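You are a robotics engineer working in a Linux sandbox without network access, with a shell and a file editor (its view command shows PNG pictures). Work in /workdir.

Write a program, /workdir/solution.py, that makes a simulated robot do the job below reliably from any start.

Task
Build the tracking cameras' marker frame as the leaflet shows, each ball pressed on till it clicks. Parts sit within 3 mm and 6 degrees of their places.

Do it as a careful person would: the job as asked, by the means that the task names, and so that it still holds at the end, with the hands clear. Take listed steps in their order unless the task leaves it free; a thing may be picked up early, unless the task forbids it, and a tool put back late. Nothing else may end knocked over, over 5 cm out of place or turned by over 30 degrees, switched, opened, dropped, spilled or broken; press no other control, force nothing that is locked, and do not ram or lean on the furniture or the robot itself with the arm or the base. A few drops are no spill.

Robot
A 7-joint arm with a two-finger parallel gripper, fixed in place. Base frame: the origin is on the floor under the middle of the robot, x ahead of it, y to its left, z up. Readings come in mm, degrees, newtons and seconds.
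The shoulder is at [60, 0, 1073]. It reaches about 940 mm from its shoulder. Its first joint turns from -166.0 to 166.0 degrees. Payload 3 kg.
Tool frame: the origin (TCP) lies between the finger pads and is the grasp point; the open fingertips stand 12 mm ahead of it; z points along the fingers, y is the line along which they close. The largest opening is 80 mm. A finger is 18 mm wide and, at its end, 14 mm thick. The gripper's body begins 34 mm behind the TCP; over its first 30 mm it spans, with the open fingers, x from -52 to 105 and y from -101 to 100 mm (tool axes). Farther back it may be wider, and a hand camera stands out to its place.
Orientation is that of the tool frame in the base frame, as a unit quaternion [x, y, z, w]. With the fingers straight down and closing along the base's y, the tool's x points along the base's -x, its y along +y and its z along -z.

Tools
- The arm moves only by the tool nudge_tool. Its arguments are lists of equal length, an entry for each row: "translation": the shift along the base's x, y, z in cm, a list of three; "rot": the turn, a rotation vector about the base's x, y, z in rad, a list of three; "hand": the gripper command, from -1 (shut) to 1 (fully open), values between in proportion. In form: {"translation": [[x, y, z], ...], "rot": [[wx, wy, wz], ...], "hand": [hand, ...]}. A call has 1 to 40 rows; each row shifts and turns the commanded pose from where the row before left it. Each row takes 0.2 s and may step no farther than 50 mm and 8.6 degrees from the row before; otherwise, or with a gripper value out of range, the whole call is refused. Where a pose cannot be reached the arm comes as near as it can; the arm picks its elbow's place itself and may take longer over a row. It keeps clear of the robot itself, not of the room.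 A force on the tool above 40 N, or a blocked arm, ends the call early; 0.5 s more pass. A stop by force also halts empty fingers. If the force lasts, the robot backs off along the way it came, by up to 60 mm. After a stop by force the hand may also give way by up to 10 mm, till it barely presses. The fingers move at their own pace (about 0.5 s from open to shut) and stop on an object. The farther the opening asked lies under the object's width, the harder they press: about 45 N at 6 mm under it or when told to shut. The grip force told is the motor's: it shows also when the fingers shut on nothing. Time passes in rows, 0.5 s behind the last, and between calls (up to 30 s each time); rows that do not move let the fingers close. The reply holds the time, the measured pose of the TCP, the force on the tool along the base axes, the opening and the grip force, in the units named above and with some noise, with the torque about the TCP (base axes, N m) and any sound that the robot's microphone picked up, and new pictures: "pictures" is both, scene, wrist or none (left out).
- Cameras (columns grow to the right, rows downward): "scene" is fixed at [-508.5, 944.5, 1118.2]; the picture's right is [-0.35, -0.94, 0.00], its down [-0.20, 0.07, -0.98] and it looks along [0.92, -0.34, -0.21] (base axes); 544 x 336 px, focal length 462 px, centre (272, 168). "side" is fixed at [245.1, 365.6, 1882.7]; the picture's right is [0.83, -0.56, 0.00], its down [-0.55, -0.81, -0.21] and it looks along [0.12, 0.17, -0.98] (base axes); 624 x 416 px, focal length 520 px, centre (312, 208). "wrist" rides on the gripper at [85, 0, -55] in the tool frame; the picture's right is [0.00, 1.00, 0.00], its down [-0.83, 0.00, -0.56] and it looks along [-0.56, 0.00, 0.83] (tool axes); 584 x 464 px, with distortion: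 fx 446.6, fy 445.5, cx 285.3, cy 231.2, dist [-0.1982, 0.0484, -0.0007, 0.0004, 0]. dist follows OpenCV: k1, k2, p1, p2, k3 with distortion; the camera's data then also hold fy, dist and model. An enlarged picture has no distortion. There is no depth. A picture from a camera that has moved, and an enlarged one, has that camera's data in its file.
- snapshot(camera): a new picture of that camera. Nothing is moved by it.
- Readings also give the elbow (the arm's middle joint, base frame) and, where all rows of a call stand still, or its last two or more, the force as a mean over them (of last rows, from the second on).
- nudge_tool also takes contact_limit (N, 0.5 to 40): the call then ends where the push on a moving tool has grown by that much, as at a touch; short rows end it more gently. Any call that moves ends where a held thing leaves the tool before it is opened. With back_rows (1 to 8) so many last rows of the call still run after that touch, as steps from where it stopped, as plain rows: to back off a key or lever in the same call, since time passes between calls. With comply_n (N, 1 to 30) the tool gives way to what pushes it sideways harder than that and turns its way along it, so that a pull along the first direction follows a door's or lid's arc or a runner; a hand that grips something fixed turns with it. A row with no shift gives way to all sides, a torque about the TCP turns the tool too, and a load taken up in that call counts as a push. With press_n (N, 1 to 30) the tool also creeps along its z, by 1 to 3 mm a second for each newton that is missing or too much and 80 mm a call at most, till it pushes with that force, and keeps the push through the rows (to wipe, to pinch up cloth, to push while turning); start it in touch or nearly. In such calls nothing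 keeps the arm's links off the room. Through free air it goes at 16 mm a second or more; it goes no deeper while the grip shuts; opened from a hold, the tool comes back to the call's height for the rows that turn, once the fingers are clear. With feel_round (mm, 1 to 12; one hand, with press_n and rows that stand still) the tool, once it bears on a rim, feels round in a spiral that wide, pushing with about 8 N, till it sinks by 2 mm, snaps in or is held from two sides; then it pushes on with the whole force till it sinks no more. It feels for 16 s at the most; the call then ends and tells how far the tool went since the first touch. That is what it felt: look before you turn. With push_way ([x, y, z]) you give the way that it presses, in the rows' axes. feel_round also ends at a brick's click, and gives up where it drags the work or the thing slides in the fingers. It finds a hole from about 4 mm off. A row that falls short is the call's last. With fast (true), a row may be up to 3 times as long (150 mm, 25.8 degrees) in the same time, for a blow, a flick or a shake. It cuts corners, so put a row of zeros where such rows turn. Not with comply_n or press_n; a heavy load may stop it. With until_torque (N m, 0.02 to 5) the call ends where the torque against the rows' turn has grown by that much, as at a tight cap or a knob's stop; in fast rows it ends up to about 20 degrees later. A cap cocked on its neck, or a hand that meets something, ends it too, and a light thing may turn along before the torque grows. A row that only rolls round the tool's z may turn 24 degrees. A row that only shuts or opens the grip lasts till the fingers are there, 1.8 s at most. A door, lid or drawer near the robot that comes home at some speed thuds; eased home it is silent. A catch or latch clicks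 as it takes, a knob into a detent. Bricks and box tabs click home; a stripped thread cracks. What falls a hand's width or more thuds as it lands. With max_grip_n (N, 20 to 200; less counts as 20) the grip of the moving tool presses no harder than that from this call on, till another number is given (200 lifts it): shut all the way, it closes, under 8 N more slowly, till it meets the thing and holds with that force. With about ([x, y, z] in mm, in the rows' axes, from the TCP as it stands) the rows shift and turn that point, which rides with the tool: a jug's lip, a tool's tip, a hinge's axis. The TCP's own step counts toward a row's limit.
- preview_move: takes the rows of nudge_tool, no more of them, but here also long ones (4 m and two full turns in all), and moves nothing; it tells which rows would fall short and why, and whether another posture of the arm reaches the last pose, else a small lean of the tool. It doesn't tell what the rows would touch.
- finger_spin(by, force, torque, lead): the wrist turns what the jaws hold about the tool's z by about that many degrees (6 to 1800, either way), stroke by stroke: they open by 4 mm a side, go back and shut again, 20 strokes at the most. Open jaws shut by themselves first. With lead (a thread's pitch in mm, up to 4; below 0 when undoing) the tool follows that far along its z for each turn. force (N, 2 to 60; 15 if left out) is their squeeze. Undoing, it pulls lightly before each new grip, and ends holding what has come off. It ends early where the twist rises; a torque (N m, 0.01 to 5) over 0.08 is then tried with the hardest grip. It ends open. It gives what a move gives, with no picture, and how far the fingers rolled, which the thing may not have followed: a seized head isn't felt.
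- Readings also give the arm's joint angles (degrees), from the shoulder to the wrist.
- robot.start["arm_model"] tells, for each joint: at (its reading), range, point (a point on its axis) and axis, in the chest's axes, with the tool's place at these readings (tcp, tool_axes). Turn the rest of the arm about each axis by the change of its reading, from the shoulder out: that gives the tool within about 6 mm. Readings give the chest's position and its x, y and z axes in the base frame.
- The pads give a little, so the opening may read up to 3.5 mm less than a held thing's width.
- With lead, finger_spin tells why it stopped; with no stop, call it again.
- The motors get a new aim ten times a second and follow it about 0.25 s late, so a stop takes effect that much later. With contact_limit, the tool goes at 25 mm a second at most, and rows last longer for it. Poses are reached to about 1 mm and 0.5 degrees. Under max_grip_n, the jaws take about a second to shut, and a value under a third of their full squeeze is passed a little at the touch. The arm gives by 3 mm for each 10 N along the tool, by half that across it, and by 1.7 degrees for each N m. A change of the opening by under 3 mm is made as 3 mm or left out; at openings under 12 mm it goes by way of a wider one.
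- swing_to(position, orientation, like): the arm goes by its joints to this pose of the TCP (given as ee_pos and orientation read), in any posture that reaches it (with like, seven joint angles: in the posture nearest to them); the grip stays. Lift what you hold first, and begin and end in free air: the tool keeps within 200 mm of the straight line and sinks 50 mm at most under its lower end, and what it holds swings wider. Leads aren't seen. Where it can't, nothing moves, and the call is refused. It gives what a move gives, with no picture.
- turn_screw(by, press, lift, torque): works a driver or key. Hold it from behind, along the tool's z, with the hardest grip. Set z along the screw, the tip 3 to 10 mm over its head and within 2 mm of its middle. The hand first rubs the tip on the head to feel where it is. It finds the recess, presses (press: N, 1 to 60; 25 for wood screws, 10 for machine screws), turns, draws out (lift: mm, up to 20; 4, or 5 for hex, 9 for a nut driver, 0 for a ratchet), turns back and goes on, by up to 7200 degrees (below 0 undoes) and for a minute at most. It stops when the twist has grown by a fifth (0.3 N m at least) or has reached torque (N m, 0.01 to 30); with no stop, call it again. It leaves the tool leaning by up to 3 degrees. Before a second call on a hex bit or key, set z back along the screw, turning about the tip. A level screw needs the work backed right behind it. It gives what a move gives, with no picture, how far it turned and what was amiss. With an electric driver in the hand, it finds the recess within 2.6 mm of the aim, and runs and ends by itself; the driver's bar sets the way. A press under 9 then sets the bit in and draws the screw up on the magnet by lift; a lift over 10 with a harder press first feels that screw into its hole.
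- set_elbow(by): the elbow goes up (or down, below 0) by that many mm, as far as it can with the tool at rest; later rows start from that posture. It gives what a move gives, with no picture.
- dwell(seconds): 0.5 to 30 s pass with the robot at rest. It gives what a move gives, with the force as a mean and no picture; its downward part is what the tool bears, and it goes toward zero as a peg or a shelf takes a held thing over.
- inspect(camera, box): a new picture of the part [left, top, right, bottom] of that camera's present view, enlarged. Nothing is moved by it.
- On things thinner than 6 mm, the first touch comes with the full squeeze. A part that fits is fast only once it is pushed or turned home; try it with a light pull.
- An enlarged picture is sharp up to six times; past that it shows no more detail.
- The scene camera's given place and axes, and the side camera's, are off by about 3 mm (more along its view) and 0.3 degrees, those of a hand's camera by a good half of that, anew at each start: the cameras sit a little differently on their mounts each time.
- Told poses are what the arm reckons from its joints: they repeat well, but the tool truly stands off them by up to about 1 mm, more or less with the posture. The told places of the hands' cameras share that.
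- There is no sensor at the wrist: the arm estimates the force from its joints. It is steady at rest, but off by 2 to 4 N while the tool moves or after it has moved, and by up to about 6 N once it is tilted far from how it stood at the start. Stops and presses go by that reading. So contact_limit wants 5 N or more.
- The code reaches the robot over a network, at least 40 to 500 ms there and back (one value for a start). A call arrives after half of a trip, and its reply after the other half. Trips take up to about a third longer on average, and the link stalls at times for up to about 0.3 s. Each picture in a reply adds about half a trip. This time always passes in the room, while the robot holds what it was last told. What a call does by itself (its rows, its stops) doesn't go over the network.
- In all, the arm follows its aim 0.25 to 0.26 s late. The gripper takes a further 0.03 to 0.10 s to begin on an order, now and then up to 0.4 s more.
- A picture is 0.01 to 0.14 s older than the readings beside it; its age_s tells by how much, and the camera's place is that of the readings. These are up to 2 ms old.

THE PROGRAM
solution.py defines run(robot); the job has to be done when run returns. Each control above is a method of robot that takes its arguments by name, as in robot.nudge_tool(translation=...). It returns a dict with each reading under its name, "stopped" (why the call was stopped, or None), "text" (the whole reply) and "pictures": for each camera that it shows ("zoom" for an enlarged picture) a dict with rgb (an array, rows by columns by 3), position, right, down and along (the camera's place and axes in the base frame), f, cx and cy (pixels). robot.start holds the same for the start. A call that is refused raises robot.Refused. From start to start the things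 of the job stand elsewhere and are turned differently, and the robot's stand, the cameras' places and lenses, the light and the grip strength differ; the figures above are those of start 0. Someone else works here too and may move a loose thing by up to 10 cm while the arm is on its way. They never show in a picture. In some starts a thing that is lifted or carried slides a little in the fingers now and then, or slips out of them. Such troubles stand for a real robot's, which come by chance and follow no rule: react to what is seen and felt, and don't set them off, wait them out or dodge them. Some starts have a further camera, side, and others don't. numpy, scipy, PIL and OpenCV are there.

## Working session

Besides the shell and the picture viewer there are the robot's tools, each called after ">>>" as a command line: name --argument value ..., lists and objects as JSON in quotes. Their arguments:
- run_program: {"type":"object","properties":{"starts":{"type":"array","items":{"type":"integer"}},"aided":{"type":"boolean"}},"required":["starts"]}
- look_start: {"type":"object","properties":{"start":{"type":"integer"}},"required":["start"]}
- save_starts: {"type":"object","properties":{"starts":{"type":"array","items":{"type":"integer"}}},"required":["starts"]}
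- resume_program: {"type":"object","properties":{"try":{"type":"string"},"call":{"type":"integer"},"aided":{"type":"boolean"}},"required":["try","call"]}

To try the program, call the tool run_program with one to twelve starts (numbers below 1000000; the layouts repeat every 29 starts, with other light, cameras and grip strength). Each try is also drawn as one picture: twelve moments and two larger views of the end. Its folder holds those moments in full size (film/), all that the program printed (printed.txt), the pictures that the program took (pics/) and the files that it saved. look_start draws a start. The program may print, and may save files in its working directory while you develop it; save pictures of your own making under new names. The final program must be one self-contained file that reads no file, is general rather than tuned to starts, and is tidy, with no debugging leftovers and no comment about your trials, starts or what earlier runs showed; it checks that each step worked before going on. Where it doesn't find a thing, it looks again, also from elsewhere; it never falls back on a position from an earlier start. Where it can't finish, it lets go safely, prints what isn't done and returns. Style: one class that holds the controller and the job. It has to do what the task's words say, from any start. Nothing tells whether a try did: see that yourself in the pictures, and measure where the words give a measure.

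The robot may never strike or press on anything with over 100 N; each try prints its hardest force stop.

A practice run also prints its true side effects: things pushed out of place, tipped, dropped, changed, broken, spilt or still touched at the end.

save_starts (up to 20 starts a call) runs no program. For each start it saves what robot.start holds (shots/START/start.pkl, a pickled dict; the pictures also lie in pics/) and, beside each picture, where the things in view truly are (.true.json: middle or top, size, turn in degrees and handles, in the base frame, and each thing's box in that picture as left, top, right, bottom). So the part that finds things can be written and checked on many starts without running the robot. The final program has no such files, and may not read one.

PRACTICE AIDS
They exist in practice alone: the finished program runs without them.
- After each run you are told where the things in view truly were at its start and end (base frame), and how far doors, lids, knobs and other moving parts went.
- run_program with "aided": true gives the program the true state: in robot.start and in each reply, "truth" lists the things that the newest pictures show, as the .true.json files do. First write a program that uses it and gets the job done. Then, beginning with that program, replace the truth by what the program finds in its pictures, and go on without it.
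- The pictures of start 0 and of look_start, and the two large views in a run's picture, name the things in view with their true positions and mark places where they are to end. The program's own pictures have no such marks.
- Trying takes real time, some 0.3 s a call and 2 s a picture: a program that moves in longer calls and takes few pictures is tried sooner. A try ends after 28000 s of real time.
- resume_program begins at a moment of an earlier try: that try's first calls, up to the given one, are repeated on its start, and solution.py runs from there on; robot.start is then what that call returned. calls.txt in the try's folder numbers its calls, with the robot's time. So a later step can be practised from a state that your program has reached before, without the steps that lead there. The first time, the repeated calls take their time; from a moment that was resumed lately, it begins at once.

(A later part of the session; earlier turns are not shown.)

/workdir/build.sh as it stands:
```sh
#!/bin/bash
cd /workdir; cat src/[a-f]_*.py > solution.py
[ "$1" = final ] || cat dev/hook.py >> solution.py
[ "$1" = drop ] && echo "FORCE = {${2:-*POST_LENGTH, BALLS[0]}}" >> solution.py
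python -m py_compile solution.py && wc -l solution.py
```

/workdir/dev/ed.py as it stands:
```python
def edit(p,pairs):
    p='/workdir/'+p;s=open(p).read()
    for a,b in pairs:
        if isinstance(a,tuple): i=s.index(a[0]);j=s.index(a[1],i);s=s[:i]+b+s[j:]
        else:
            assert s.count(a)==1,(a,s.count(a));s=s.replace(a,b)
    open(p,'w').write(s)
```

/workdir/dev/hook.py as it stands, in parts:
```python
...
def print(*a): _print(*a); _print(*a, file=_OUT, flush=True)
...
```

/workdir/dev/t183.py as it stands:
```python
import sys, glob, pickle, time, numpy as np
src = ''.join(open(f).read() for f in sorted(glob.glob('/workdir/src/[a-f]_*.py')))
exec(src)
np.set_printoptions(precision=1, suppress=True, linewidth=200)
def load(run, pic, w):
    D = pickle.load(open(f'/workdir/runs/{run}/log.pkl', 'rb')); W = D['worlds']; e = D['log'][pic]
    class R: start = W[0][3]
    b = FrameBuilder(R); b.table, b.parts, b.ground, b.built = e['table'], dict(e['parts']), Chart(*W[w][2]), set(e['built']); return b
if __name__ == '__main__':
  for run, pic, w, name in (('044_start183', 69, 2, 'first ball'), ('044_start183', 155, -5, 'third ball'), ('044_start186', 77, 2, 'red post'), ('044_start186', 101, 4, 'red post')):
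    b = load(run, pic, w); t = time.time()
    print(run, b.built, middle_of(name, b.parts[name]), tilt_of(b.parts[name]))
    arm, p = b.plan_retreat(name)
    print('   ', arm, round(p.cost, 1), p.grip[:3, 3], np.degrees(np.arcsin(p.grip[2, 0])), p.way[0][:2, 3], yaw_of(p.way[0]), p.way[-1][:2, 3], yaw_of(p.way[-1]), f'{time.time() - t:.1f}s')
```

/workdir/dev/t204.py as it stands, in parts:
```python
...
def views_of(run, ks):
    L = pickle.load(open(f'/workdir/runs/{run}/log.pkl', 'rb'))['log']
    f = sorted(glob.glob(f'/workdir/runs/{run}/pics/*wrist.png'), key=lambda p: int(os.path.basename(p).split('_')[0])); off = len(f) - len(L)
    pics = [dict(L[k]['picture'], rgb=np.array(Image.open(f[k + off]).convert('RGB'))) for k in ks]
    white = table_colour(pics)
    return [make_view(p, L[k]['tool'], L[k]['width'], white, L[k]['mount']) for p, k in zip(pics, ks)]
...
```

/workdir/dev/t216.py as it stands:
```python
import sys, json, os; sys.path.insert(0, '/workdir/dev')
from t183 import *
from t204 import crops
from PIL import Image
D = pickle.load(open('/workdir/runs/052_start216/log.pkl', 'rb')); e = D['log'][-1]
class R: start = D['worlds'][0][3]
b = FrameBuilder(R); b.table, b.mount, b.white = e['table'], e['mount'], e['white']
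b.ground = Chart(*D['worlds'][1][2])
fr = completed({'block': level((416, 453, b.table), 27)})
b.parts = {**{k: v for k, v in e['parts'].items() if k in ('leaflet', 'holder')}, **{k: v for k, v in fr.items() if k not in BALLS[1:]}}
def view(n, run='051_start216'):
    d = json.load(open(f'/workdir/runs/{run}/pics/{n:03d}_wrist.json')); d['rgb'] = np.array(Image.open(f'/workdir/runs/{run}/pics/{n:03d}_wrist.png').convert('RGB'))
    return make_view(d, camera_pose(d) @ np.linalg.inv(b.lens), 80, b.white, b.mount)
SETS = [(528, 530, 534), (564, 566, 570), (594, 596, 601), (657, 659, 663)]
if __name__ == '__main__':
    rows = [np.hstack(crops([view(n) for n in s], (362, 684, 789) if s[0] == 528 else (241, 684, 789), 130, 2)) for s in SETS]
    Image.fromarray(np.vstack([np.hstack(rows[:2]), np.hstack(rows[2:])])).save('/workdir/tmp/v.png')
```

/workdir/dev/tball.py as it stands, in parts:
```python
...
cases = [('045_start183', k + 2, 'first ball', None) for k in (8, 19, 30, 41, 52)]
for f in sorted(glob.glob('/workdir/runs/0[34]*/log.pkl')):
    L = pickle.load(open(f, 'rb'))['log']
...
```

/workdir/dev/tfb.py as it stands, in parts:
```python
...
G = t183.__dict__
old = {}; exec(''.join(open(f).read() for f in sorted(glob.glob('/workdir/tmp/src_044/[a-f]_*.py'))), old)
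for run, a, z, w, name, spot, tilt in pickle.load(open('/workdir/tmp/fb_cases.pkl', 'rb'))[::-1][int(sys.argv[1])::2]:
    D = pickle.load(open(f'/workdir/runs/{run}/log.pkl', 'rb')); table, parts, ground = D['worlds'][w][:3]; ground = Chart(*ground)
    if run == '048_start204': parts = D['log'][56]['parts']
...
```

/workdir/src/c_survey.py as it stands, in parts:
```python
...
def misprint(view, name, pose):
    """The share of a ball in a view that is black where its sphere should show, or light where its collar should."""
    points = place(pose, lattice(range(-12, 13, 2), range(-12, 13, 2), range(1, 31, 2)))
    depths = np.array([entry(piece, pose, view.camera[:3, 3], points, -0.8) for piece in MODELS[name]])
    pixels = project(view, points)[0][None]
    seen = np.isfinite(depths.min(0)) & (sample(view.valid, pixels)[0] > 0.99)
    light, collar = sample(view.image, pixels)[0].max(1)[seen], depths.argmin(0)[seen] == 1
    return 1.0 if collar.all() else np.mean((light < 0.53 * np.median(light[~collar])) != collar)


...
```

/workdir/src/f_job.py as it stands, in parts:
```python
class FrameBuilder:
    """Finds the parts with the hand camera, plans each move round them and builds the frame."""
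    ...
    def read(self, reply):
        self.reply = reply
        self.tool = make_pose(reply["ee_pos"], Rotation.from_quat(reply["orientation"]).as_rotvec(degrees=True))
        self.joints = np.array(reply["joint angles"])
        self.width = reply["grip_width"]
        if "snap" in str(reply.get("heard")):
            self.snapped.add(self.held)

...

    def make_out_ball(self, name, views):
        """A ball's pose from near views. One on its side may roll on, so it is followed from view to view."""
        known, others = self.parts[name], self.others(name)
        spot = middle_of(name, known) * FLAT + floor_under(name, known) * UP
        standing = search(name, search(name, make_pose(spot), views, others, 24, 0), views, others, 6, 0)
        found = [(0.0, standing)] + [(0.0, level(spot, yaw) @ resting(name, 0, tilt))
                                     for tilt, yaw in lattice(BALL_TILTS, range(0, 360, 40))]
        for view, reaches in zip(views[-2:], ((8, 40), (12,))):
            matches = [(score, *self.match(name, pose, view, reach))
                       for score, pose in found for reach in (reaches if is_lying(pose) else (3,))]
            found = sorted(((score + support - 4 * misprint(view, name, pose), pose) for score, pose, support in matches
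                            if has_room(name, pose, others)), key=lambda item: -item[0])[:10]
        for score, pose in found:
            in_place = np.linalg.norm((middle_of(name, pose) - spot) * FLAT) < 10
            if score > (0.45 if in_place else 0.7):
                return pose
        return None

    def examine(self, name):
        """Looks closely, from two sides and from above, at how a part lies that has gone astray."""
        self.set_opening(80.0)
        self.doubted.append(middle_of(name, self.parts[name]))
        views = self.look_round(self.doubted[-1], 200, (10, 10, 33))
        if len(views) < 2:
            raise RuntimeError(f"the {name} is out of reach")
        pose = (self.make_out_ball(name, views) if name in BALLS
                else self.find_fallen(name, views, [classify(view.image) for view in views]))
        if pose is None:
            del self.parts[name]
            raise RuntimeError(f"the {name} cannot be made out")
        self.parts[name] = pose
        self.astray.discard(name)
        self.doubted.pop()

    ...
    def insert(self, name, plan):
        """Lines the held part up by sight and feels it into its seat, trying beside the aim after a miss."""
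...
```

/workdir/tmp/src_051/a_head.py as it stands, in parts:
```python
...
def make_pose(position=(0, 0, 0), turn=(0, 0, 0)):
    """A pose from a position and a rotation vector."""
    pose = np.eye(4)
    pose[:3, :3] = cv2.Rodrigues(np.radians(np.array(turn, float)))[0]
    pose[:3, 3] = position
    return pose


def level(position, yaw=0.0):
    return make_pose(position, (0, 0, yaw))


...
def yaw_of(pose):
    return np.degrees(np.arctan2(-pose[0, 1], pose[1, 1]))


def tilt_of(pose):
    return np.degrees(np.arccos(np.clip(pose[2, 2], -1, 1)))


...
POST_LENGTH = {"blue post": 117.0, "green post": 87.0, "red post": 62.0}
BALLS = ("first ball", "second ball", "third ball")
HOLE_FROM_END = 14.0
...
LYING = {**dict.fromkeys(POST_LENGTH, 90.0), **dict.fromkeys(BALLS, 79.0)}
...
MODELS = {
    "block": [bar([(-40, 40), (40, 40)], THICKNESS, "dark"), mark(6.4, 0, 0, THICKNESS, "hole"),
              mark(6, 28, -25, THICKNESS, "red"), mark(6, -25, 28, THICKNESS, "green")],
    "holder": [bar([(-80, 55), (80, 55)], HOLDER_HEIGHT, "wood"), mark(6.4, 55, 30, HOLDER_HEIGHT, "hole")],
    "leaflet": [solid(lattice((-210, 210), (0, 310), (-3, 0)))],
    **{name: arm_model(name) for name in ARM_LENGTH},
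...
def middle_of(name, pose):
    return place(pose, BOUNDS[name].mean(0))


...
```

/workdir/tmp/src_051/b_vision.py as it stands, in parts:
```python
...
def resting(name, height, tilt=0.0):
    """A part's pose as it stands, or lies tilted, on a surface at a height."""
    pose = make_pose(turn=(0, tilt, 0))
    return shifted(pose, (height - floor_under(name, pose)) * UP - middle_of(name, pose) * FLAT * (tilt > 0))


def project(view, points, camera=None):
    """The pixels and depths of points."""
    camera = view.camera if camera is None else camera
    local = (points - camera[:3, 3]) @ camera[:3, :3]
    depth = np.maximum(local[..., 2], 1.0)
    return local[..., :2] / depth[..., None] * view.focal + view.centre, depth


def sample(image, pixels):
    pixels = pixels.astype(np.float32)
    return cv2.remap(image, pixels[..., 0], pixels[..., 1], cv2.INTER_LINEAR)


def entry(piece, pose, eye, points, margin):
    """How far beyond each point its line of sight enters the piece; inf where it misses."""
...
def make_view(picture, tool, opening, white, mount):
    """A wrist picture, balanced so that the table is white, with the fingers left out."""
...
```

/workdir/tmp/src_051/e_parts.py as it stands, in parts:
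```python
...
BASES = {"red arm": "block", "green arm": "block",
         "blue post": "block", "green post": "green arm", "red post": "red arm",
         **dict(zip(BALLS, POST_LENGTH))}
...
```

```bash
cd /workdir && python - <<'EOF'
import sys; sys.path.insert(0,'dev'); from ed import edit
edit('src/c_survey.py', [("""    depths = np.array([entry(piece, pose, view.camera[:3, 3], points, -0.8) for piece in MODELS[name]])
    pixels = project(view, points)[0][None]
    seen = np.isfinite(depths.min(0)) & (sample(view.valid, pixels)[0] > 0.99)
    light, collar = sample(view.image, pixels)[0].max(1)[seen], depths.argmin(0)[seen] == 1
    return 1.0 if collar.all() else np.mean((light < 0.53 * np.median(light[~collar])) != collar)
""", """    sphere, collar, fringe = (entry(MODELS[name][piece], pose, view.camera[:3, 3], points, margin)
                              for piece, margin in ((0, -0.8), (1, -0.8), (1, 0.6)))
    pixels = project(view, points)[0][None]
    seen = ((sphere < fringe) | (collar < sphere)) & (sample(view.valid, pixels)[0] > 0.99)
    light, black = sample(view.image, pixels)[0].max(1)[seen], (collar < sphere)[seen]
    return 1.0 if black.all() else np.mean((light < 0.53 * np.median(light[~black])) != black)
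""")])
EOF
cat > dev/t216e.py <<'EOF'
from t216 import *
import re
name = 'second ball'
exec(re.sub(r'(?m)^    ', '', src[src.index('    def make_out_ball'):src.index('    def examine')]).replace('    for score, pose in found:', '    print("      top", [(round(s, 2), round(tilt_of(p))) for s, p in found[:2]])\n    for score, pose in found:'))
for s, spot in zip(SETS + [(735, 737, 740), (778, 780, 783), (822, 824, 827), (864, 867, 870), (952, 954, 957)], [(362, 684), (241.6, 682.4), (233.4, 685.6), (237, 685), (18, 849), (-51, 774), (47, 851), (-33, 799), (689, 552)]):
    b.parts[name] = make_pose((*spot, b.table))
    p = make_out_ball(b, name, [view(n) for n in s]); print(s, None if p is None else (middle_of(name, p), tilt_of(p), yaw_of(p)))
EOF
cd dev && python t216e.py; sed -i 's#runs/0\[34\]\*#runs/0[345]*#' tball.py; (timeout 420 python tball.py 0 > ../tmp/tb0.txt & timeout 420 python tball.py 1 > ../tmp/tb1.txt; wait); cat ../tmp/tb0.txt ../tmp/tb1.txt | grep -c same;  cat ../tmp/tb0.txt ../tmp/tb1.txt | grep -v same
```

```text
      top [(np.float64(1.76), 180), (np.float64(1.75), 180)]
(528, 530, 534) (array([361.7, 682.7, 789.4]), np.float64(180.0), np.float64(39.999999999999986))
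      top [(np.float64(1.57), 148), (np.float64(1.57), 148)]
(564, 566, 570) (array([240.4, 683.7, 789. ]), np.float64(147.96342611802817), np.float64(-13.831612724967814))
      top [(np.float64(1.64), 148), (np.float64(1.62), 148)]
(594, 596, 601) (array([240.4, 684. , 789. ]), np.float64(148.34809737809863), np.float64(-14.253442817423021))
      top [(np.float64(1.6), 148), (np.float64(1.6), 148)]
(657, 659, 663) (array([240.3, 684. , 789. ]), np.float64(148.12386571543985), np.float64(-15.102210403679896))
      top [(np.float64(0.4), 130), (np.float64(0.37), 113)]
(735, 737, 740) None
      top [(np.float64(-0.07), 0), (np.float64(-0.45), 103)]
(778, 780, 783) None
      top [(np.float64(0.27), 122), (np.float64(0.16), 126)]
(822, 824, 827) None
      top [(np.float64(0.09), 0), (np.float64(-0.41), 79)]
(864, 867, 870) None
      top [(np.float64(0.04), 79), (np.float64(-0.0), 79)]
(952, 954, 957) None
31
37
DIFF 045_start183 10 first ball (array([543.3, 460.4, 788.3]), -34, 98) None 9s
DIFF 045_start183 32 first ball (array([545.4, 460.4, 787.3]), -45, 79) None 14s
DIFF 045_start183 54 first ball (array([545.7, 461.4, 787.3]), -41, 79) None 12s
DIFF 033_start127 67 first ball (array([505.4, 341.8, 787. ]), 145, 86) (array([505.1, 342.1, 786.6]), 144, 79) 12s
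37
DIFF 045_start183 21 first ball (array([543.4, 457.5, 789. ]), 9, 111) None 11s
DIFF 045_start183 43 first ball (array([545.9, 461.2, 787.3]), -40, 79) None 12s
```

```bash
cd /workdir/dev && cat > t183b.py <<'EOF'
import sys; sys.path.insert(0, '/workdir/dev')
import glob, pickle, time, re, os, numpy as np
from PIL import Image
src = ''.join(open(f).read() for f in sorted(glob.glob(sys.argv[1] + '/[a-f]_*.py')))
exec(src); np.set_printoptions(precision=1, suppress=True, linewidth=200)
exec(re.sub(r'(?m)^    ', '', src[src.index('    def make_out_ball'):src.index('    def examine')]).replace('    for score, pose in found:', '    print("      top", [(round(float(s), 2), round(tilt_of(p))) for s, p in found[:6]])\n    for score, pose in found:'))
run = '045_start183'; D = pickle.load(open(f'/workdir/runs/{run}/log.pkl', 'rb')); L = D['log']; W = D['worlds']
f = sorted(glob.glob(f'/workdir/runs/{run}/pics/*wrist.png'), key=lambda p: int(os.path.basename(p).split('_')[0])); off = len(f) - len(L)
def view_of(k):
    e = L[k]; return make_view(dict(e['picture'], rgb=np.array(Image.open(f[k + off]).convert('RGB'))), e['tool'], e['width'], e['white'], e['mount'])
for k in (10, 21, 32, 43, 54):
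    e = L[k]
    class R: start = W[0][3]
    b = FrameBuilder(R); b.table, b.parts, b.built = e['table'], dict(e['parts']), set(e['built'])
    p = make_out_ball(b, 'first ball', [view_of(k - i) for i in (2, 1, 0)]); print(k, None if p is None else (middle_of('first ball', p), round(tilt_of(p)), round(yaw_of(p))))
EOF
(python t183b.py ../tmp/src_051 > ../tmp/a.txt & python t183b.py ../src > ../tmp/b.txt; wait); cat ../tmp/a.txt; echo; cat ../tmp/b.txt
```

```text
      top [(0.63, 79), (0.56, 79), (0.53, 0), (0.47, 79), (0.22, 79), (-0.11, 115)]
10 (array([545. , 460.4, 787.3]), 79, -46)
      top [(0.59, 79), (0.54, 79), (0.42, 0), (0.39, 79), (0.25, 115), (0.0, 115)]
21 (array([544.5, 459.9, 787.3]), 79, -51)
      top [(0.61, 79), (0.45, 79), (0.43, 0), (0.41, 115), (0.35, 79), (0.04, 79)]
32 (array([545.4, 460.4, 787.3]), 79, -45)
      top [(0.72, 79), (0.6, 79), (0.57, 79), (0.5, 0), (0.19, 115), (-0.25, 79)]
43 (array([545.9, 461.2, 787.3]), 79, -40)
      top [(0.72, 79), (0.57, 79), (0.47, 0), (0.24, 115), (0.17, 115), (-0.29, 79)]
54 (array([545.7, 461.4, 787.3]), 79, -41)

      top [(0.8, 98), (0.64, 79), (0.61, 79), (0.51, 0), (0.51, 95), (0.5, 79)]
10 (array([543.3, 460.4, 788.3]), 98, -34)
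      top [(0.62, 111), (0.6, 79), (0.57, 79), (0.49, 97), (0.46, 79), (0.41, 0)]
21 (array([543.4, 457.5, 789. ]), 111, 9)
      top [(0.63, 79), (0.62, 108), (0.5, 79), (0.44, 98), (0.42, 0), (0.41, 79)]
32 (array([545.4, 460.4, 787.3]), 79, -45)
      top [(0.74, 79), (0.67, 79), (0.59, 79), (0.56, 110), (0.48, 0), (-0.13, 79)]
43 (array([545.9, 461.2, 787.3]), 79, -40)
      top [(0.74, 79), (0.67, 105), (0.62, 104), (0.59, 79), (0.19, 113), (-0.2, 79)]
54 (array([545.7, 461.4, 787.3]), 79, -41)
```

```bash
cd /workdir && python - <<'EOF'
import sys; sys.path.insert(0,'dev'); from ed import edit
edit('src/f_job.py', [("""        found = [(0.0, standing)] + [(0.0, level(spot, yaw) @ resting(name, 0, tilt))
""", """        found = [(0.0, standing)] + [(-0.2 * (tilt > LYING[name]), level(spot, yaw) @ resting(name, 0, tilt))
""")])
EOF
cd dev; (python t183b.py ../src > ../tmp/b.txt & python t216e.py > ../tmp/a.txt; wait); cat ../tmp/a.txt ../tmp/b.txt; grep -n "" ../runs/051_start216/calls.txt | sed -n '495,565p' | cut -d: -f2 | cut -c1-100 | tr '\n' ';'
```

```text
      top [(np.float64(1.56), 180), (np.float64(1.55), 180)]
(528, 530, 534) (array([361.7, 682.7, 789.4]), np.float64(180.0), np.float64(39.999999999999986))
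      top [(np.float64(1.37), 148), (np.float64(1.37), 148)]
(564, 566, 570) (array([240.4, 683.7, 789. ]), np.float64(147.96342611802817), np.float64(-13.831612724967814))
      top [(np.float64(1.44), 148), (np.float64(1.42), 148)]
(594, 596, 601) (array([240.4, 684. , 789. ]), np.float64(148.34809737809863), np.float64(-14.253442817423021))
      top [(np.float64(1.4), 148), (np.float64(1.4), 148)]
(657, 659, 663) (array([240.3, 684. , 789. ]), np.float64(148.12386571543985), np.float64(-15.102210403679896))
      top [(np.float64(0.2), 130), (np.float64(0.17), 113)]
(735, 737, 740) None
      top [(np.float64(-0.07), 0), (np.float64(-0.65), 103)]
(778, 780, 783) None
      top [(np.float64(0.07), 122), (np.float64(-0.04), 126)]
(822, 824, 827) None
      top [(np.float64(0.09), 0), (np.float64(-0.41), 79)]
(864, 867, 870) None
      top [(np.float64(0.04), 79), (np.float64(-0.0), 79)]
(952, 954, 957) None
      top [(0.64, 79), (0.61, 79), (0.6, 98), (0.51, 0), (0.5, 79), (0.28, 79)]
10 (array([545. , 460.4, 787.3]), 79, -46)
      top [(0.6, 79), (0.57, 79), (0.46, 79), (0.42, 111), (0.41, 0), (0.29, 97)]
21 (array([545.8, 460.9, 787.3]), 79, -23)
      top [(0.63, 79), (0.5, 79), (0.42, 0), (0.42, 108), (0.41, 79), (0.06, 79)]
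32 (array([545.4, 460.4, 787.3]), 79, -45)
      top [(0.74, 79), (0.67, 79), (0.59, 79), (0.48, 0), (0.36, 110), (-0.13, 79)]
43 (array([545.9, 461.2, 787.3]), 79, -40)
      top [(0.74, 79), (0.59, 79), (0.47, 105), (0.45, 0), (0.42, 104), (-0.2, 79)]
54 (array([545.7, 461.4, 787.3]), 79, -41)
495 896.1 s swing_to;496 897.9 s swing_to;497 898.9 s nudge_tool;498 899.0 s snapshot;499 905.4 s nudge_tool;500 905.5 s snapshot;501 906.5 s nudge_tool;502 908.0 s nudge_tool;503 909.6 s nudge_tool;504 910.5 s nudge_tool;505 918.0 s nudge_tool;506 919.2 s swing_to;507 920.0 s nudge_tool;508 920.1 s snapshot;509 922.7 s nudge_tool;510 923.6 s nudge_tool;511 924.4 s nudge_tool;512 925.4 s nudge_tool;513 926.2 s nudge_tool;514 927.1 s nudge_tool;515 927.9 s nudge_tool;516 928.8 s nudge_tool;517 930.2 s nudge_tool;518 931.5 s nudge_tool;519 932.5 s nudge_tool;520 934.0 s nudge_tool;521 935.4 s swing_to;522 935.5 s snapshot;523 940.3 s swing_to;524 940.5 s snapshot;525 942.9 s swing_to;526 945.2 s swing_to;527 947.5 s swing_to;528 947.7 s snapshot;529 958.5 s nudge_tool;530 960.4 s swing_to;531 962.2 s swing_to;532 964.0 s swing_to;533 964.2 s snapshot;534 965.6 s swing_to;535 965.8 s snapshot;536 967.2 s swing_to;537 967.3 s snapshot;538 969.5 s swing_to;539 969.7 s snapshot;540 971.3 s swing_to;541 971.4 s snapshot;542 973.6 s swing_to;543 973.7 s snapshot;544 975.1 s swing_to;545 975.2 s snapshot;546 976.6 s swing_to;547 976.8 s snapshot;548 999.2 s swing_to;549 1001.2 s swing_to;550 1003.0 s swing_to;551 1003.1 s snapshot;552 1007.9 s swing_to;553 1008.1 s snapshot;554 1011.6 s swing_to;555 1015.0 s swing_to;556 1016.6 s nudge_tool;557 1016.7 s snapshot;558 1027.3 s nudge_tool;559 1029.9 s swing_to;560 1032.6 s swing_to;561 1032.7 s snapshot;562 1034.1 s swing_to;563 1034.2 s snapshot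;564 1035.7 s swing_to;565 1035.8 s snapshot;
```

```bash
cd /workdir/dev && python - <<'EOF'
from t216 import *
import os
os.makedirs('/workdir/runs/fake216', exist_ok=True)
parts = dict(b.parts); parts['second ball'] = level((236, 684, b.table), -14) @ resting('second ball', 0, 150)
parts['third ball'] = make_pose((627, 306, b.table + 22))
log = [dict(parts=parts, built={n for n in BASES if n not in BALLS[1:]}, mount=b.mount, white=b.white, table=b.table)] * 2
pickle.dump(dict(log=log, worlds=D['worlds']), open('/workdir/runs/fake216/log.pkl', 'wb'))
EOF
python resume.py fake216 1 "second ball" 1
```

```text
2020 solution.py
```

>>> resume_program --try "051_start216" --call 522 --aided false

```text
start 216: the program ran to its end; ended at 1440 s after 292 calls; force stops 0; side effects: none; picture: runs/053_start216/film.png
truly, at the start (base frame, mm): corner block middle [501.0, 402.0, 784.0], turned 86.0 degrees; red arm middle [236.0, 609.0, 784.0], turned -58.0 degrees; green arm middle [407.0, 574.0, 784.0], turned -11.0 degrees; green post middle [633.0, 387.0, 823.0], turned -46.0 degrees; blue post middle [671.0, 347.0, 838.0], turned -46.0 degrees; red post middle [616.0, 188.0, 805.0], turned 66.0 degrees; marker ball middle [666.0, 266.0, 811.0], turned -46.0 degrees; marker ball middle [627.0, 306.0, 811.0], turned -46.0 degrees; marker ball middle [589.0, 345.0, 811.0], turned -46.0 degrees
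truly, at the end (base frame, mm): corner block middle [416.0, 453.0, 784.0], turned 27.0 degrees; red arm middle [512.0, 501.0, 784.0], turned 27.0 degrees; green arm middle [377.0, 530.0, 784.0], turned 117.0 degrees; green post middle [355.0, 574.0, 821.0], turned -48.0 degrees; blue post middle [416.0, 453.0, 836.0], turned -48.0 degrees; red post middle [573.0, 532.0, 809.0], turned 93.0 degrees; marker ball middle [355.0, 574.0, 874.0], turned -18.0 degrees; marker ball middle [573.0, 532.0, 849.0], turned -49.0 degrees; marker ball middle [416.0, 453.0, 904.0], turned -63.0 degrees; charging plug middle [595.0, 647.0, 778.0], turned 141.0 degrees; leaflet middle [418.0, 829.0, 907.0], turned -41.0 degrees; marker holder middle [649.0, 326.0, 788.0], turned -46.0 degrees
Setback: the second ball has left the fingers.
The frame is built.
cpu 130
```

```bash
cd /workdir && grep -v "   loc\|   rows\|   sink\|   grip" runs/053_start216/trace.txt | cut -c1-220 | head -60
```

```text
[955 p8] SURVEY cpu 19.7 table 773.9 ll348,757,0 hh649,327,0 bb416,453,0 tb627,306,22 sb234,687,0
[995 p11] EXAM second ball [240.14 683.91 788.97] yaw -15 tilt 148 cpu 9 TRUE ((0, 0, 0),)
[995 p11] PARK ('second ball',) () cost inf cpu 0.6 grip [-2.37  0.   14.65] tilt 53 [232.29 685.98] -15 -> [232.29 685.98] -15
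[995 p11] PARK ('second ball',) (79.0,) cost inf cpu 1.5 grip [-2.37  0.   14.65] tilt 22 [232.29 685.98] -15 -> [217.62 689.96] -15
[995 p11] PARK ('second ball',) (115.0,) cost 0.0 cpu 1.6 grip [-2.37  0.   14.65] tilt 22 [232.29 685.98] -15 -> [218.75 689.66] -15
[995 p11] PARK ('second ball',) (150.0,) cost 0.0 cpu 2.6 grip [-2.37  0.   14.65] tilt 22 [232.29 685.98] -15 -> [224.82 688.01] -15
[995 p11] TAKE ('second ball',) () cost 0.0 cpu 0.0 grip [-2.37  0.   14.65] tilt 22 [232.29 685.98] -15 -> [218.75 689.66] -15
[1026 p13]    width 22.9 F [-1.1, -0.8, 0.1] q [ 77  49   0  87 -15  45 -78]
[1047 p14] SET [218.75 689.66 794.26] True
[1063 p17] EXAM second ball [238.13 694.31 787.73] yaw -33 tilt 115 cpu 10 TRUE ((0, 0, 0),)
[1063 p17] PARK ('second ball',) () cost inf cpu 0.5 grip [-4.07  0.   16.58] tilt 86 [226.44 702.01] -33 -> [226.44 702.01] -33
[1063 p17] PARK ('second ball',) (79.0,) cost 0.2 cpu 1.4 grip [-4.07  0.   16.58] tilt 55 [226.44 702.01] -33 -> [211.66 705.53] -13
[1063 p17] PARK ('second ball',) (115.0,) cost 0.1 cpu 2.4 grip [-4.07  0.   16.58] tilt 55 [226.44 702.01] -33 -> [214.73 709.73] -33
[1063 p17] TAKE ('second ball',) () cost 0.2 cpu 0.0 grip [-4.07  0.   16.58] tilt 55 [226.44 702.01] -33 -> [211.66 705.53] -13
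[1094 p19]    width 23.0 F [-1.3, -0.4, -1.5] q [ 74  52   3  81 -12  51 -60]
[1113 p20] SET [211.66 705.53 782.88] True
[1129 p23] EXAM second ball [228.16 694.49 785.83] yaw -18 tilt 79 cpu 11 TRUE ((0, 0, 0),)
[1129 p23] PARK ('second ball',) () cost 0.4 cpu 1.7 grip [-4.45  0.   19.36] tilt 52 [213.76 699.31] -18 -> [213.76 699.31] -3
[1129 p23] PARK ('second ball',) (79.0,) cost 0.0 cpu 2.7 grip [-4.45  0.   19.36] tilt 89 [213.76 699.31] -18 -> [199.35 704.12] -18
[1129 p23] TAKE ('second ball',) () cost 0.4 cpu 0.0 grip [-4.45  0.   19.36] tilt 52 [213.76 699.31] -18 -> [213.76 699.31] -3
[1162 p25]    width 22.9 F [-1.6, -0.4, -2.6] q [  69   52    3   84   33   50 -113]
[1175 p25] DROP second ball at [214.38 694.97 881.32] from (array([233., 692., 791.]), 1162.5) [] ['carry', 'travel', 'swing', 'swing_leg']
Setback: the second ball has left the fingers.
[1194 p33] SURVEY cpu 22.0 table 773.9 ll346,758,0 hh648,327,0 bb416,453,0 tb628,306,22 sb168,809,0
[1233 p36] EXAM second ball [169.92 806.08 785.83] yaw -100 tilt 79 cpu 9 TRUE ((0, 0, 0),)
[1233 p36] PARK ('second ball',) () cost 1.3 cpu 1.4 grip [-4.45  0.   19.36] tilt 58 [172.64 821.02] -100 -> [569.39 344.29] -91
[1233 p36] PARK ('second ball',) (79.0,) cost 1.1 cpu 1.7 grip [-4.45  0.   19.36] tilt -69 [172.64 821.02] -100 -> [144.33 710.73] -140
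[1233 p36] TAKE ('second ball',) () cost 1.3 cpu 0.0 grip [-4.45  0.   19.36] tilt 58 [172.64 821.02] -100 -> [569.39 344.29] -91
[1259 p38]    width 23.2 F [-2.0, -1.4, -1.6] q [82 60  1 73 -3 25  4]
[1290 p39] SET [569.39 344.29 795.94] False
[1290 p39] TAKE ('second ball',) () cost 0.6 cpu 0.0 grip [ 0.   0.  18.5] tilt 10 [569.39 344.29] -46 -> [353.94 574.68] -63
[1303 p41]    width 22.7 F [-1.0, -1.5, -1.7] q [ 34  33   1 114 -19  34 -83]
[1347 p44]    home True over -0.6 [-1.1, -2.9, 13.6] snap
[1352 p45] TAKE ('third ball',) () cost 0.8 cpu 0.0 grip [ 0.   0.  18.5] tilt 10 [627.53 306.44] -60 -> [572.97 533.59] -63
[1365 p47]    width 22.7 F [0.2, -1.5, 0.8] q [ 30  37   0 105 -16  39 -78]
[1423 p51]    home True over -0.3 [-1.3, -3.7, 14.2] snap
[1437 p54] SKEW {'red arm': 0.11, 'green arm': 0.14} block: [416.05 453.08] 26.9 red arm: [511.16 501.29] 27.0 green arm: [376.69 530.23] 117.1 cpu 2.1
The frame is built.
cpu 130
```

```bash
cd /workdir && cp -r src tmp/src_053 && ./build.sh final && awk 'length>120' solution.py | wc -l && grep -c "pickle\|open(" solution.py
```

```text
1908 solution.py
0
0
```

>>> run_program --starts '[227,228,229,230,231,232,233,234,235,236,237,267]' --aided false

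```text
start 227: the program ran to its end; ended at 713 s after 488 calls; force stops 0; side effects: none; picture: runs/054_start227/film.png
truly, at the start (base frame, mm): corner block middle [346.0, 497.0, 784.0], turned -130.0 degrees; red arm middle [404.0, 571.0, 784.0], turned -38.0 degrees; green arm middle [296.0, 723.0, 784.0], turned 121.0 degrees; green post middle [619.0, 341.0, 823.0], turned -40.0 degrees; blue post middle [661.0, 306.0, 838.0], turned -40.0 degrees; red post middle [586.0, 437.0, 805.0], turned 32.0 degrees; marker ball middle [665.0, 224.0, 811.0], turned -40.0 degrees; marker ball middle [623.0, 260.0, 811.0], turned -40.0 degrees; marker ball middle [581.0, 296.0, 811.0], turned -40.0 degrees; marker holder middle [642.0, 283.0, 788.0], turned -40.0 degrees
truly, at the end (base frame, mm): corner block middle [377.0, 481.0, 784.0], turned 9.0 degrees; red arm middle [482.0, 498.0, 784.0], turned 9.0 degrees; green arm middle [363.0, 568.0, 784.0], turned 99.0 degrees; green post middle [356.0, 616.0, 821.0], turned -36.0 degrees; blue post middle [376.0, 481.0, 836.0], turned -36.0 degrees; red post middle [551.0, 509.0, 809.0], turned 26.0 degrees; marker ball middle [356.0, 616.0, 874.0], turned -52.0 degrees; marker ball middle [376.0, 481.0, 904.0], turned -67.0 degrees; marker ball middle [551.0, 509.0, 849.0], turned -36.0 degrees; charging plug middle [559.0, 683.0, 778.0], turned 141.0 degrees; marker holder middle [642.0, 283.0, 788.0], turned -40.0 degrees; leaflet middle [378.0, 932.0, 907.0], turned -46.0 degrees
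Setback: the red arm has left the fingers.
The frame is built.

start 228: the program ran to its end; ended at 689 s after 451 calls; force stops 0; side effects: none; picture: runs/054_start228/film.png
truly, at the start (base frame, mm): corner block middle [586.0, 494.0, 784.0], turned -178.0 degrees; red arm middle [351.0, 646.0, 784.0], turned 112.0 degrees; green arm middle [436.0, 537.0, 784.0], turned -121.0 degrees; green post middle [685.0, 352.0, 823.0], turned -49.0 degrees; blue post middle [721.0, 311.0, 838.0], turned -49.0 degrees; red post middle [800.0, 319.0, 805.0], turned -56.0 degrees; marker ball middle [712.0, 230.0, 811.0], turned -49.0 degrees; marker ball middle [676.0, 271.0, 811.0], turned -49.0 degrees; marker ball middle [640.0, 313.0, 811.0], turned -49.0 degrees
truly, at the end (base frame, mm): corner block middle [604.0, 515.0, 784.0], turned 141.0 degrees; red arm middle [520.0, 581.0, 784.0], turned 142.0 degrees; green arm middle [550.0, 447.0, 784.0], turned -129.0 degrees; green post middle [519.0, 408.0, 821.0], turned -54.0 degrees; blue post middle [603.0, 515.0, 836.0], turned -53.0 degrees; red post middle [466.0, 624.0, 809.0], turned -65.0 degrees; marker ball middle [603.0, 515.0, 904.0], turned -39.0 degrees; marker ball middle [519.0, 408.0, 874.0], turned -53.0 degrees; marker ball middle [466.0, 624.0, 849.0], turned -39.0 degrees; charging plug middle [700.0, 683.0, 778.0], turned 141.0 degrees; marker holder middle [699.0, 291.0, 788.0], turned -49.0 degrees; leaflet middle [512.0, 890.0, 907.0], turned -35.0 degrees
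The frame is built.

start 229: the program ran to its end; ended at 942 s after 660 calls; force stops 0; side effects: none; picture: runs/054_start229/film.png
truly, at the start (base frame, mm): corner block middle [509.0, 589.0, 784.0], turned 11.0 degrees; red arm middle [291.0, 589.0, 784.0], turned -33.0 degrees; green arm middle [351.0, 754.0, 784.0], turned -27.0 degrees; green post middle [698.0, 425.0, 823.0], turned -20.0 degrees; blue post middle [749.0, 406.0, 838.0], turned -20.0 degrees; red post middle [536.0, 423.0, 805.0], turned 155.0 degrees; marker ball middle [781.0, 331.0, 811.0], turned -20.0 degrees; marker ball middle [729.0, 350.0, 811.0], turned -20.0 degrees; marker ball middle [677.0, 368.0, 811.0], turned -20.0 degrees
truly, at the end (base frame, mm): corner block middle [413.0, 510.0, 784.0], turned -2.0 degrees; red arm middle [520.0, 507.0, 784.0], turned -1.0 degrees; green arm middle [415.0, 597.0, 784.0], turned 88.0 degrees; green post middle [417.0, 647.0, 821.0], turned -31.0 degrees; blue post middle [413.0, 510.0, 836.0], turned -32.0 degrees; red post middle [589.0, 506.0, 809.0], turned 153.0 degrees; marker ball middle [589.0, 506.0, 849.0], turned -106.0 degrees; marker ball middle [417.0, 647.0, 874.0], turned -1.0 degrees; marker ball middle [413.0, 510.0, 904.0], turned -1.0 degrees; charging plug middle [630.0, 683.0, 778.0], turned 141.0 degrees; leaflet middle [469.0, 903.0, 907.0], turned -47.0 degrees; marker holder middle [739.0, 378.0, 788.0], turned -20.0 degrees
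Setback: the red arm is not where it was.
The frame is built.

start 230: the program ran to its end; ended at 635 s after 410 calls; force stops 0; side effects: none; picture: runs/054_start230/film.png
truly, at the start (base frame, mm): corner block middle [450.0, 555.0, 784.0], turned -62.0 degrees; red arm middle [199.0, 765.0, 784.0], turned 9.0 degrees; green arm middle [370.0, 683.0, 784.0], turned 17.0 degrees; green post middle [583.0, 458.0, 823.0], turned -72.0 degrees; blue post middle [599.0, 405.0, 838.0], turned -72.0 degrees; red post middle [722.0, 341.0, 805.0], turned 50.0 degrees; marker ball middle [559.0, 335.0, 811.0], turned -72.0 degrees; marker ball middle [542.0, 387.0, 811.0], turned -72.0 degrees; marker ball middle [525.0, 440.0, 811.0], turned -72.0 degrees; marker holder middle [571.0, 396.0, 788.0], turned -72.0 degrees
truly, at the end (base frame, mm): corner block middle [367.0, 558.0, 784.0], turned 9.0 degrees; red arm middle [473.0, 574.0, 784.0], turned 9.0 degrees; green arm middle [354.0, 643.0, 784.0], turned 99.0 degrees; green post middle [347.0, 692.0, 821.0], turned -67.0 degrees; blue post middle [367.0, 558.0, 836.0], turned -66.0 degrees; red post middle [541.0, 584.0, 809.0], turned 60.0 degrees; marker ball middle [367.0, 558.0, 904.0], turned -81.0 degrees; marker ball middle [347.0, 692.0, 874.0], turned -21.0 degrees; marker ball middle [541.0, 584.0, 849.0], turned -66.0 degrees; charging plug middle [594.0, 718.0, 778.0], turned 141.0 degrees; marker holder middle [571.0, 396.0, 788.0], turned -72.0 degrees; leaflet middle [459.0, 945.0, 907.0], turned -50.0 degrees
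The frame is built.

start 231: the program ran to its end; ended at 772 s after 510 calls; force stops 0; side effects: none; picture: runs/054_start231/film.png
truly, at the start (base frame, mm): corner block middle [295.0, 480.0, 784.0], turned -34.0 degrees; red arm middle [130.0, 715.0, 784.0], turned -178.0 degrees; green arm middle [289.0, 641.0, 784.0], turned 143.0 degrees; green post middle [562.0, 316.0, 823.0], turned -60.0 degrees; blue post middle [589.0, 268.0, 838.0], turned -60.0 degrees; red post middle [485.0, 513.0, 805.0], turned -112.0 degrees; marker ball middle [564.0, 191.0, 811.0], turned -60.0 degrees; marker ball middle [537.0, 238.0, 811.0], turned -60.0 degrees; marker ball middle [509.0, 286.0, 811.0], turned -60.0 degrees; marker holder middle [563.0, 253.0, 788.0], turned -60.0 degrees
truly, at the end (base frame, mm): corner block middle [294.0, 481.0, 784.0], turned 24.0 degrees; red arm middle [392.0, 524.0, 784.0], turned 24.0 degrees; green arm middle [258.0, 560.0, 784.0], turned 115.0 degrees; green post middle [238.0, 604.0, 821.0], turned -66.0 degrees; blue post middle [294.0, 480.0, 836.0], turned -66.0 degrees; red post middle [454.0, 553.0, 809.0], turned -103.0 degrees; marker ball middle [238.0, 604.0, 874.0], turned -51.0 degrees; marker ball middle [294.0, 480.0, 904.0], turned -51.0 degrees; marker ball middle [454.0, 553.0, 849.0], turned -66.0 degrees; charging plug middle [524.0, 648.0, 778.0], turned 141.0 degrees; leaflet middle [323.0, 852.0, 907.0], turned -54.0 degrees
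The frame is built.

start 232: the program ran to its end; ended at 629 s after 477 calls; force stops 0; side effects: none; picture: runs/054_start232/film.png
truly, at the start (base frame, mm): corner block middle [337.0, 597.0, 784.0], turned -24.0 degrees; red arm middle [214.0, 697.0, 784.0], turned -82.0 degrees; green arm middle [396.0, 721.0, 784.0], turned -33.0 degrees; green post middle [530.0, 498.0, 823.0], turned -61.0 degrees; blue post middle [557.0, 450.0, 838.0], turned -61.0 degrees; red post middle [641.0, 303.0, 805.0], turned -98.0 degrees; marker ball middle [531.0, 373.0, 811.0], turned -61.0 degrees; marker ball middle [504.0, 421.0, 811.0], turned -61.0 degrees; marker ball middle [477.0, 469.0, 811.0], turned -61.0 degrees; marker holder middle [530.0, 436.0, 788.0], turned -61.0 degrees
truly, at the end (base frame, mm): corner block middle [321.0, 598.0, 784.0], turned 6.0 degrees; red arm middle [427.0, 610.0, 784.0], turned 6.0 degrees; green arm middle [312.0, 685.0, 784.0], turned 96.0 degrees; green post middle [307.0, 733.0, 821.0], turned -69.0 degrees; blue post middle [320.0, 598.0, 836.0], turned -68.0 degrees; red post middle [496.0, 618.0, 809.0], turned -93.0 degrees; marker ball middle [320.0, 598.0, 904.0], turned -84.0 degrees; marker ball middle [496.0, 618.0, 849.0], turned -54.0 degrees; marker ball middle [307.0, 733.0, 874.0], turned -23.0 degrees; charging plug middle [559.0, 754.0, 778.0], turned 141.0 degrees; leaflet middle [393.0, 975.0, 907.0], turned -39.0 degrees; marker holder middle [530.0, 435.0, 788.0], turned -61.0 degrees
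The frame is built.

start 233: the program ran to its end; ended at 611 s after 455 calls; force stops 0; side effects: none; picture: runs/054_start233/film.png
truly, at the start (base frame, mm): corner block middle [473.0, 378.0, 784.0], turned 56.0 degrees; red arm middle [279.0, 519.0, 784.0], turned 147.0 degrees; green arm middle [485.0, 516.0, 784.0], turned -48.0 degrees; green post middle [689.0, 343.0, 823.0], turned -10.0 degrees; blue post middle [743.0, 334.0, 838.0], turned -10.0 degrees; red post middle [633.0, 116.0, 805.0], turned 73.0 degrees; marker ball middle [787.0, 265.0, 811.0], turned -10.0 degrees; marker ball middle [733.0, 275.0, 811.0], turned -10.0 degrees; marker ball middle [679.0, 284.0, 811.0], turned -10.0 degrees; marker holder middle [738.0, 304.0, 788.0], turned -10.0 degrees
truly, at the end (base frame, mm): corner block middle [433.0, 358.0, 784.0], turned 30.0 degrees; red arm middle [526.0, 411.0, 784.0], turned 30.0 degrees; green arm middle [390.0, 434.0, 784.0], turned 120.0 degrees; green post middle [366.0, 476.0, 821.0], turned -15.0 degrees; blue post middle [433.0, 358.0, 836.0], turned -15.0 degrees; red post middle [586.0, 446.0, 809.0], turned 74.0 degrees; marker ball middle [586.0, 446.0, 849.0], turned -15.0 degrees; marker ball middle [366.0, 476.0, 874.0], turned 15.0 degrees; marker ball middle [433.0, 358.0, 904.0], turned -45.0 degrees; charging plug middle [594.0, 577.0, 778.0], turned 141.0 degrees; marker holder middle [738.0, 304.0, 788.0], turned -10.0 degrees; leaflet middle [434.0, 824.0, 907.0], turned -60.0 degrees
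The frame is built.

start 234: the program ran to its end; ended at 699 s after 429 calls; force stops 0; side effects: none; picture: runs/054_start234/film.png
truly, at the start (base frame, mm): corner block middle [555.0, 484.0, 784.0], turned -168.0 degrees; red arm middle [171.0, 705.0, 784.0], turned 128.0 degrees; green arm middle [353.0, 488.0, 784.0], turned -67.0 degrees; green post middle [578.0, 305.0, 823.0], turned -46.0 degrees; blue post middle [616.0, 266.0, 838.0], turned -46.0 degrees; red post middle [713.0, 454.0, 805.0], turned -137.0 degrees; marker ball middle [612.0, 185.0, 811.0], turned -46.0 degrees; marker ball middle [573.0, 224.0, 811.0], turned -46.0 degrees; marker ball middle [535.0, 264.0, 811.0], turned -46.0 degrees
truly, at the end (base frame, mm): corner block middle [452.0, 442.0, 784.0], turned -7.0 degrees; red arm middle [558.0, 430.0, 784.0], turned -7.0 degrees; green arm middle [462.0, 530.0, 784.0], turned 83.0 degrees; green post middle [467.0, 578.0, 821.0], turned -52.0 degrees; blue post middle [452.0, 442.0, 836.0], turned -51.0 degrees; red post middle [627.0, 423.0, 809.0], turned -38.0 degrees; marker ball middle [627.0, 423.0, 849.0], turned -36.0 degrees; marker ball middle [452.0, 442.0, 904.0], turned -21.0 degrees; marker ball middle [467.0, 578.0, 874.0], turned -52.0 degrees; charging plug middle [559.0, 683.0, 778.0], turned 141.0 degrees; marker holder middle [595.0, 245.0, 788.0], turned -46.0 degrees
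The frame is built.

start 235: the program ran to its end; ended at 638 s after 430 calls; force stops 0; side effects: none; picture: runs/054_start235/film.png
truly, at the start (base frame, mm): corner block middle [357.0, 695.0, 784.0], turned -44.0 degrees; red arm middle [461.0, 508.0, 784.0], turned -87.0 degrees; green arm middle [236.0, 744.0, 784.0], turned -99.0 degrees; green post middle [608.0, 357.0, 823.0], turned -50.0 degrees; blue post middle [643.0, 315.0, 838.0], turned -50.0 degrees; red post middle [581.0, 486.0, 805.0], turned 82.0 degrees; marker ball middle [633.0, 234.0, 811.0], turned -50.0 degrees; marker ball middle [597.0, 276.0, 811.0], turned -50.0 degrees; marker ball middle [562.0, 318.0, 811.0], turned -50.0 degrees; marker holder middle [620.0, 295.0, 788.0], turned -50.0 degrees
truly, at the end (base frame, mm): corner block middle [357.0, 556.0, 784.0], turned -36.0 degrees; red arm middle [444.0, 494.0, 784.0], turned -35.0 degrees; green arm middle [407.0, 627.0, 784.0], turned 54.0 degrees; green post middle [435.0, 666.0, 821.0], turned -51.0 degrees; blue post middle [357.0, 556.0, 836.0], turned -51.0 degrees; red post middle [500.0, 454.0, 809.0], turned 76.0 degrees; marker ball middle [500.0, 454.0, 849.0], turned -35.0 degrees; marker ball middle [357.0, 556.0, 904.0], turned -51.0 degrees; marker ball middle [435.0, 666.0, 874.0], turned -51.0 degrees; charging plug middle [594.0, 718.0, 778.0], turned 141.0 degrees; marker holder middle [620.0, 295.0, 788.0], turned -50.0 degrees; leaflet middle [436.0, 956.0, 907.0], turned -39.0 degrees
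The frame is built.

start 236: the program ran to its end; ended at 831 s after 552 calls; force stops 0; side effects: none; picture: runs/054_start236/film.png
truly, at the start (base frame, mm): corner block middle [351.0, 668.0, 784.0], turned -108.0 degrees; red arm middle [176.0, 731.0, 784.0], turned -26.0 degrees; green arm middle [254.0, 828.0, 784.0], turned 2.0 degrees; green post middle [580.0, 434.0, 823.0], turned -53.0 degrees; blue post middle [614.0, 390.0, 838.0], turned -53.0 degrees; red post middle [522.0, 526.0, 805.0], turned 178.0 degrees; marker ball middle [599.0, 310.0, 811.0], turned -53.0 degrees; marker ball middle [566.0, 354.0, 811.0], turned -53.0 degrees; marker ball middle [533.0, 398.0, 811.0], turned -53.0 degrees; marker holder middle [590.0, 372.0, 788.0], turned -53.0 degrees
truly, at the end (base frame, mm): corner block middle [343.0, 582.0, 784.0], turned -5.0 degrees; red arm middle [449.0, 574.0, 784.0], turned -4.0 degrees; green arm middle [350.0, 669.0, 784.0], turned 85.0 degrees; green post middle [354.0, 718.0, 821.0], turned -50.0 degrees; blue post middle [343.0, 583.0, 836.0], turned -49.0 degrees; red post middle [518.0, 568.0, 809.0], turned 173.0 degrees; marker ball middle [518.0, 568.0, 849.0], turned -50.0 degrees; marker ball middle [354.0, 718.0, 874.0], turned -20.0 degrees; marker ball middle [343.0, 583.0, 904.0], turned -65.0 degrees; charging plug middle [524.0, 789.0, 778.0], turned 141.0 degrees; marker holder middle [590.0, 372.0, 788.0], turned -53.0 degrees
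Setback: the block has left the fingers.
Setback: the green arm is not where it was.
The frame is built.

start 237: the program ran to its end; ended at 622 s after 414 calls; force stops 0; side effects: none; picture: runs/054_start237/film.png
truly, at the start (base frame, mm): corner block middle [360.0, 536.0, 784.0], turned -178.0 degrees; red arm middle [174.0, 768.0, 784.0], turned -152.0 degrees; green arm middle [277.0, 646.0, 784.0], turned 72.0 degrees; green post middle [495.0, 415.0, 823.0], turned -42.0 degrees; blue post middle [535.0, 378.0, 838.0], turned -42.0 degrees; red post middle [671.0, 239.0, 805.0], turned -2.0 degrees; marker ball middle [535.0, 297.0, 811.0], turned -42.0 degrees; marker ball middle [495.0, 334.0, 811.0], turned -42.0 degrees; marker ball middle [454.0, 371.0, 811.0], turned -42.0 degrees; marker holder middle [515.0, 356.0, 788.0], turned -42.0 degrees; charging plug middle [559.0, 683.0, 778.0], turned 141.0 degrees
truly, at the end (base frame, mm): corner block middle [347.0, 514.0, 784.0], turned 27.0 degrees; red arm middle [443.0, 564.0, 784.0], turned 27.0 degrees; green arm middle [307.0, 592.0, 784.0], turned 117.0 degrees; green post middle [284.0, 635.0, 821.0], turned -48.0 degrees; blue post middle [347.0, 514.0, 836.0], turned -48.0 degrees; red post middle [504.0, 595.0, 809.0], turned -5.0 degrees; marker ball middle [504.0, 595.0, 849.0], turned -48.0 degrees; marker ball middle [284.0, 635.0, 874.0], turned -48.0 degrees; marker ball middle [347.0, 514.0, 904.0], turned -48.0 degrees; charging plug middle [559.0, 683.0, 778.0], turned 141.0 degrees; marker holder middle [515.0, 356.0, 788.0], turned -42.0 degrees; leaflet middle [416.0, 928.0, 907.0], turned -30.0 degrees
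The frame is built.

start 267: the program ran to its end; ended at 1713 s after 961 calls; force stops 0; side effects: none; picture: runs/054_start267/film.png
truly, at the start (base frame, mm): corner block middle [754.0, 325.0, 784.0], turned 94.0 degrees; red arm middle [753.0, 530.0, 784.0], turned -107.0 degrees; green arm middle [894.0, 303.0, 784.0], turned -73.0 degrees; green post middle [769.0, 65.0, 823.0], turned -73.0 degrees; blue post middle [785.0, 12.0, 838.0], turned -73.0 degrees; red post middle [851.0, 144.0, 805.0], turned 56.0 degrees; marker ball middle [743.0, -58.0, 811.0], turned -73.0 degrees; marker ball middle [728.0, -5.0, 811.0], turned -73.0 degrees; marker ball middle [712.0, 48.0, 811.0], turned -73.0 degrees; marker holder middle [756.0, 4.0, 788.0], turned -73.0 degrees
truly, at the end (base frame, mm): corner block middle [795.0, 192.0, 784.0], turned 127.0 degrees; red arm middle [730.0, 278.0, 784.0], turned 127.0 degrees; green arm middle [726.0, 140.0, 784.0], turned -143.0 degrees; green post middle [687.0, 110.0, 821.0], turned -68.0 degrees; blue post middle [795.0, 192.0, 836.0], turned -68.0 degrees; red post middle [689.0, 333.0, 809.0], turned -41.0 degrees; marker ball middle [687.0, 110.0, 874.0], turned -53.0 degrees; marker ball middle [689.0, 333.0, 849.0], turned -68.0 degrees; marker ball middle [795.0, 192.0, 904.0], turned -68.0 degrees; marker holder middle [757.0, 4.0, 788.0], turned -73.0 degrees; charging plug middle [1028.0, 187.0, 778.0], turned 96.0 degrees
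Setback: the fingers did not meet the red arm.
The frame is built.
```

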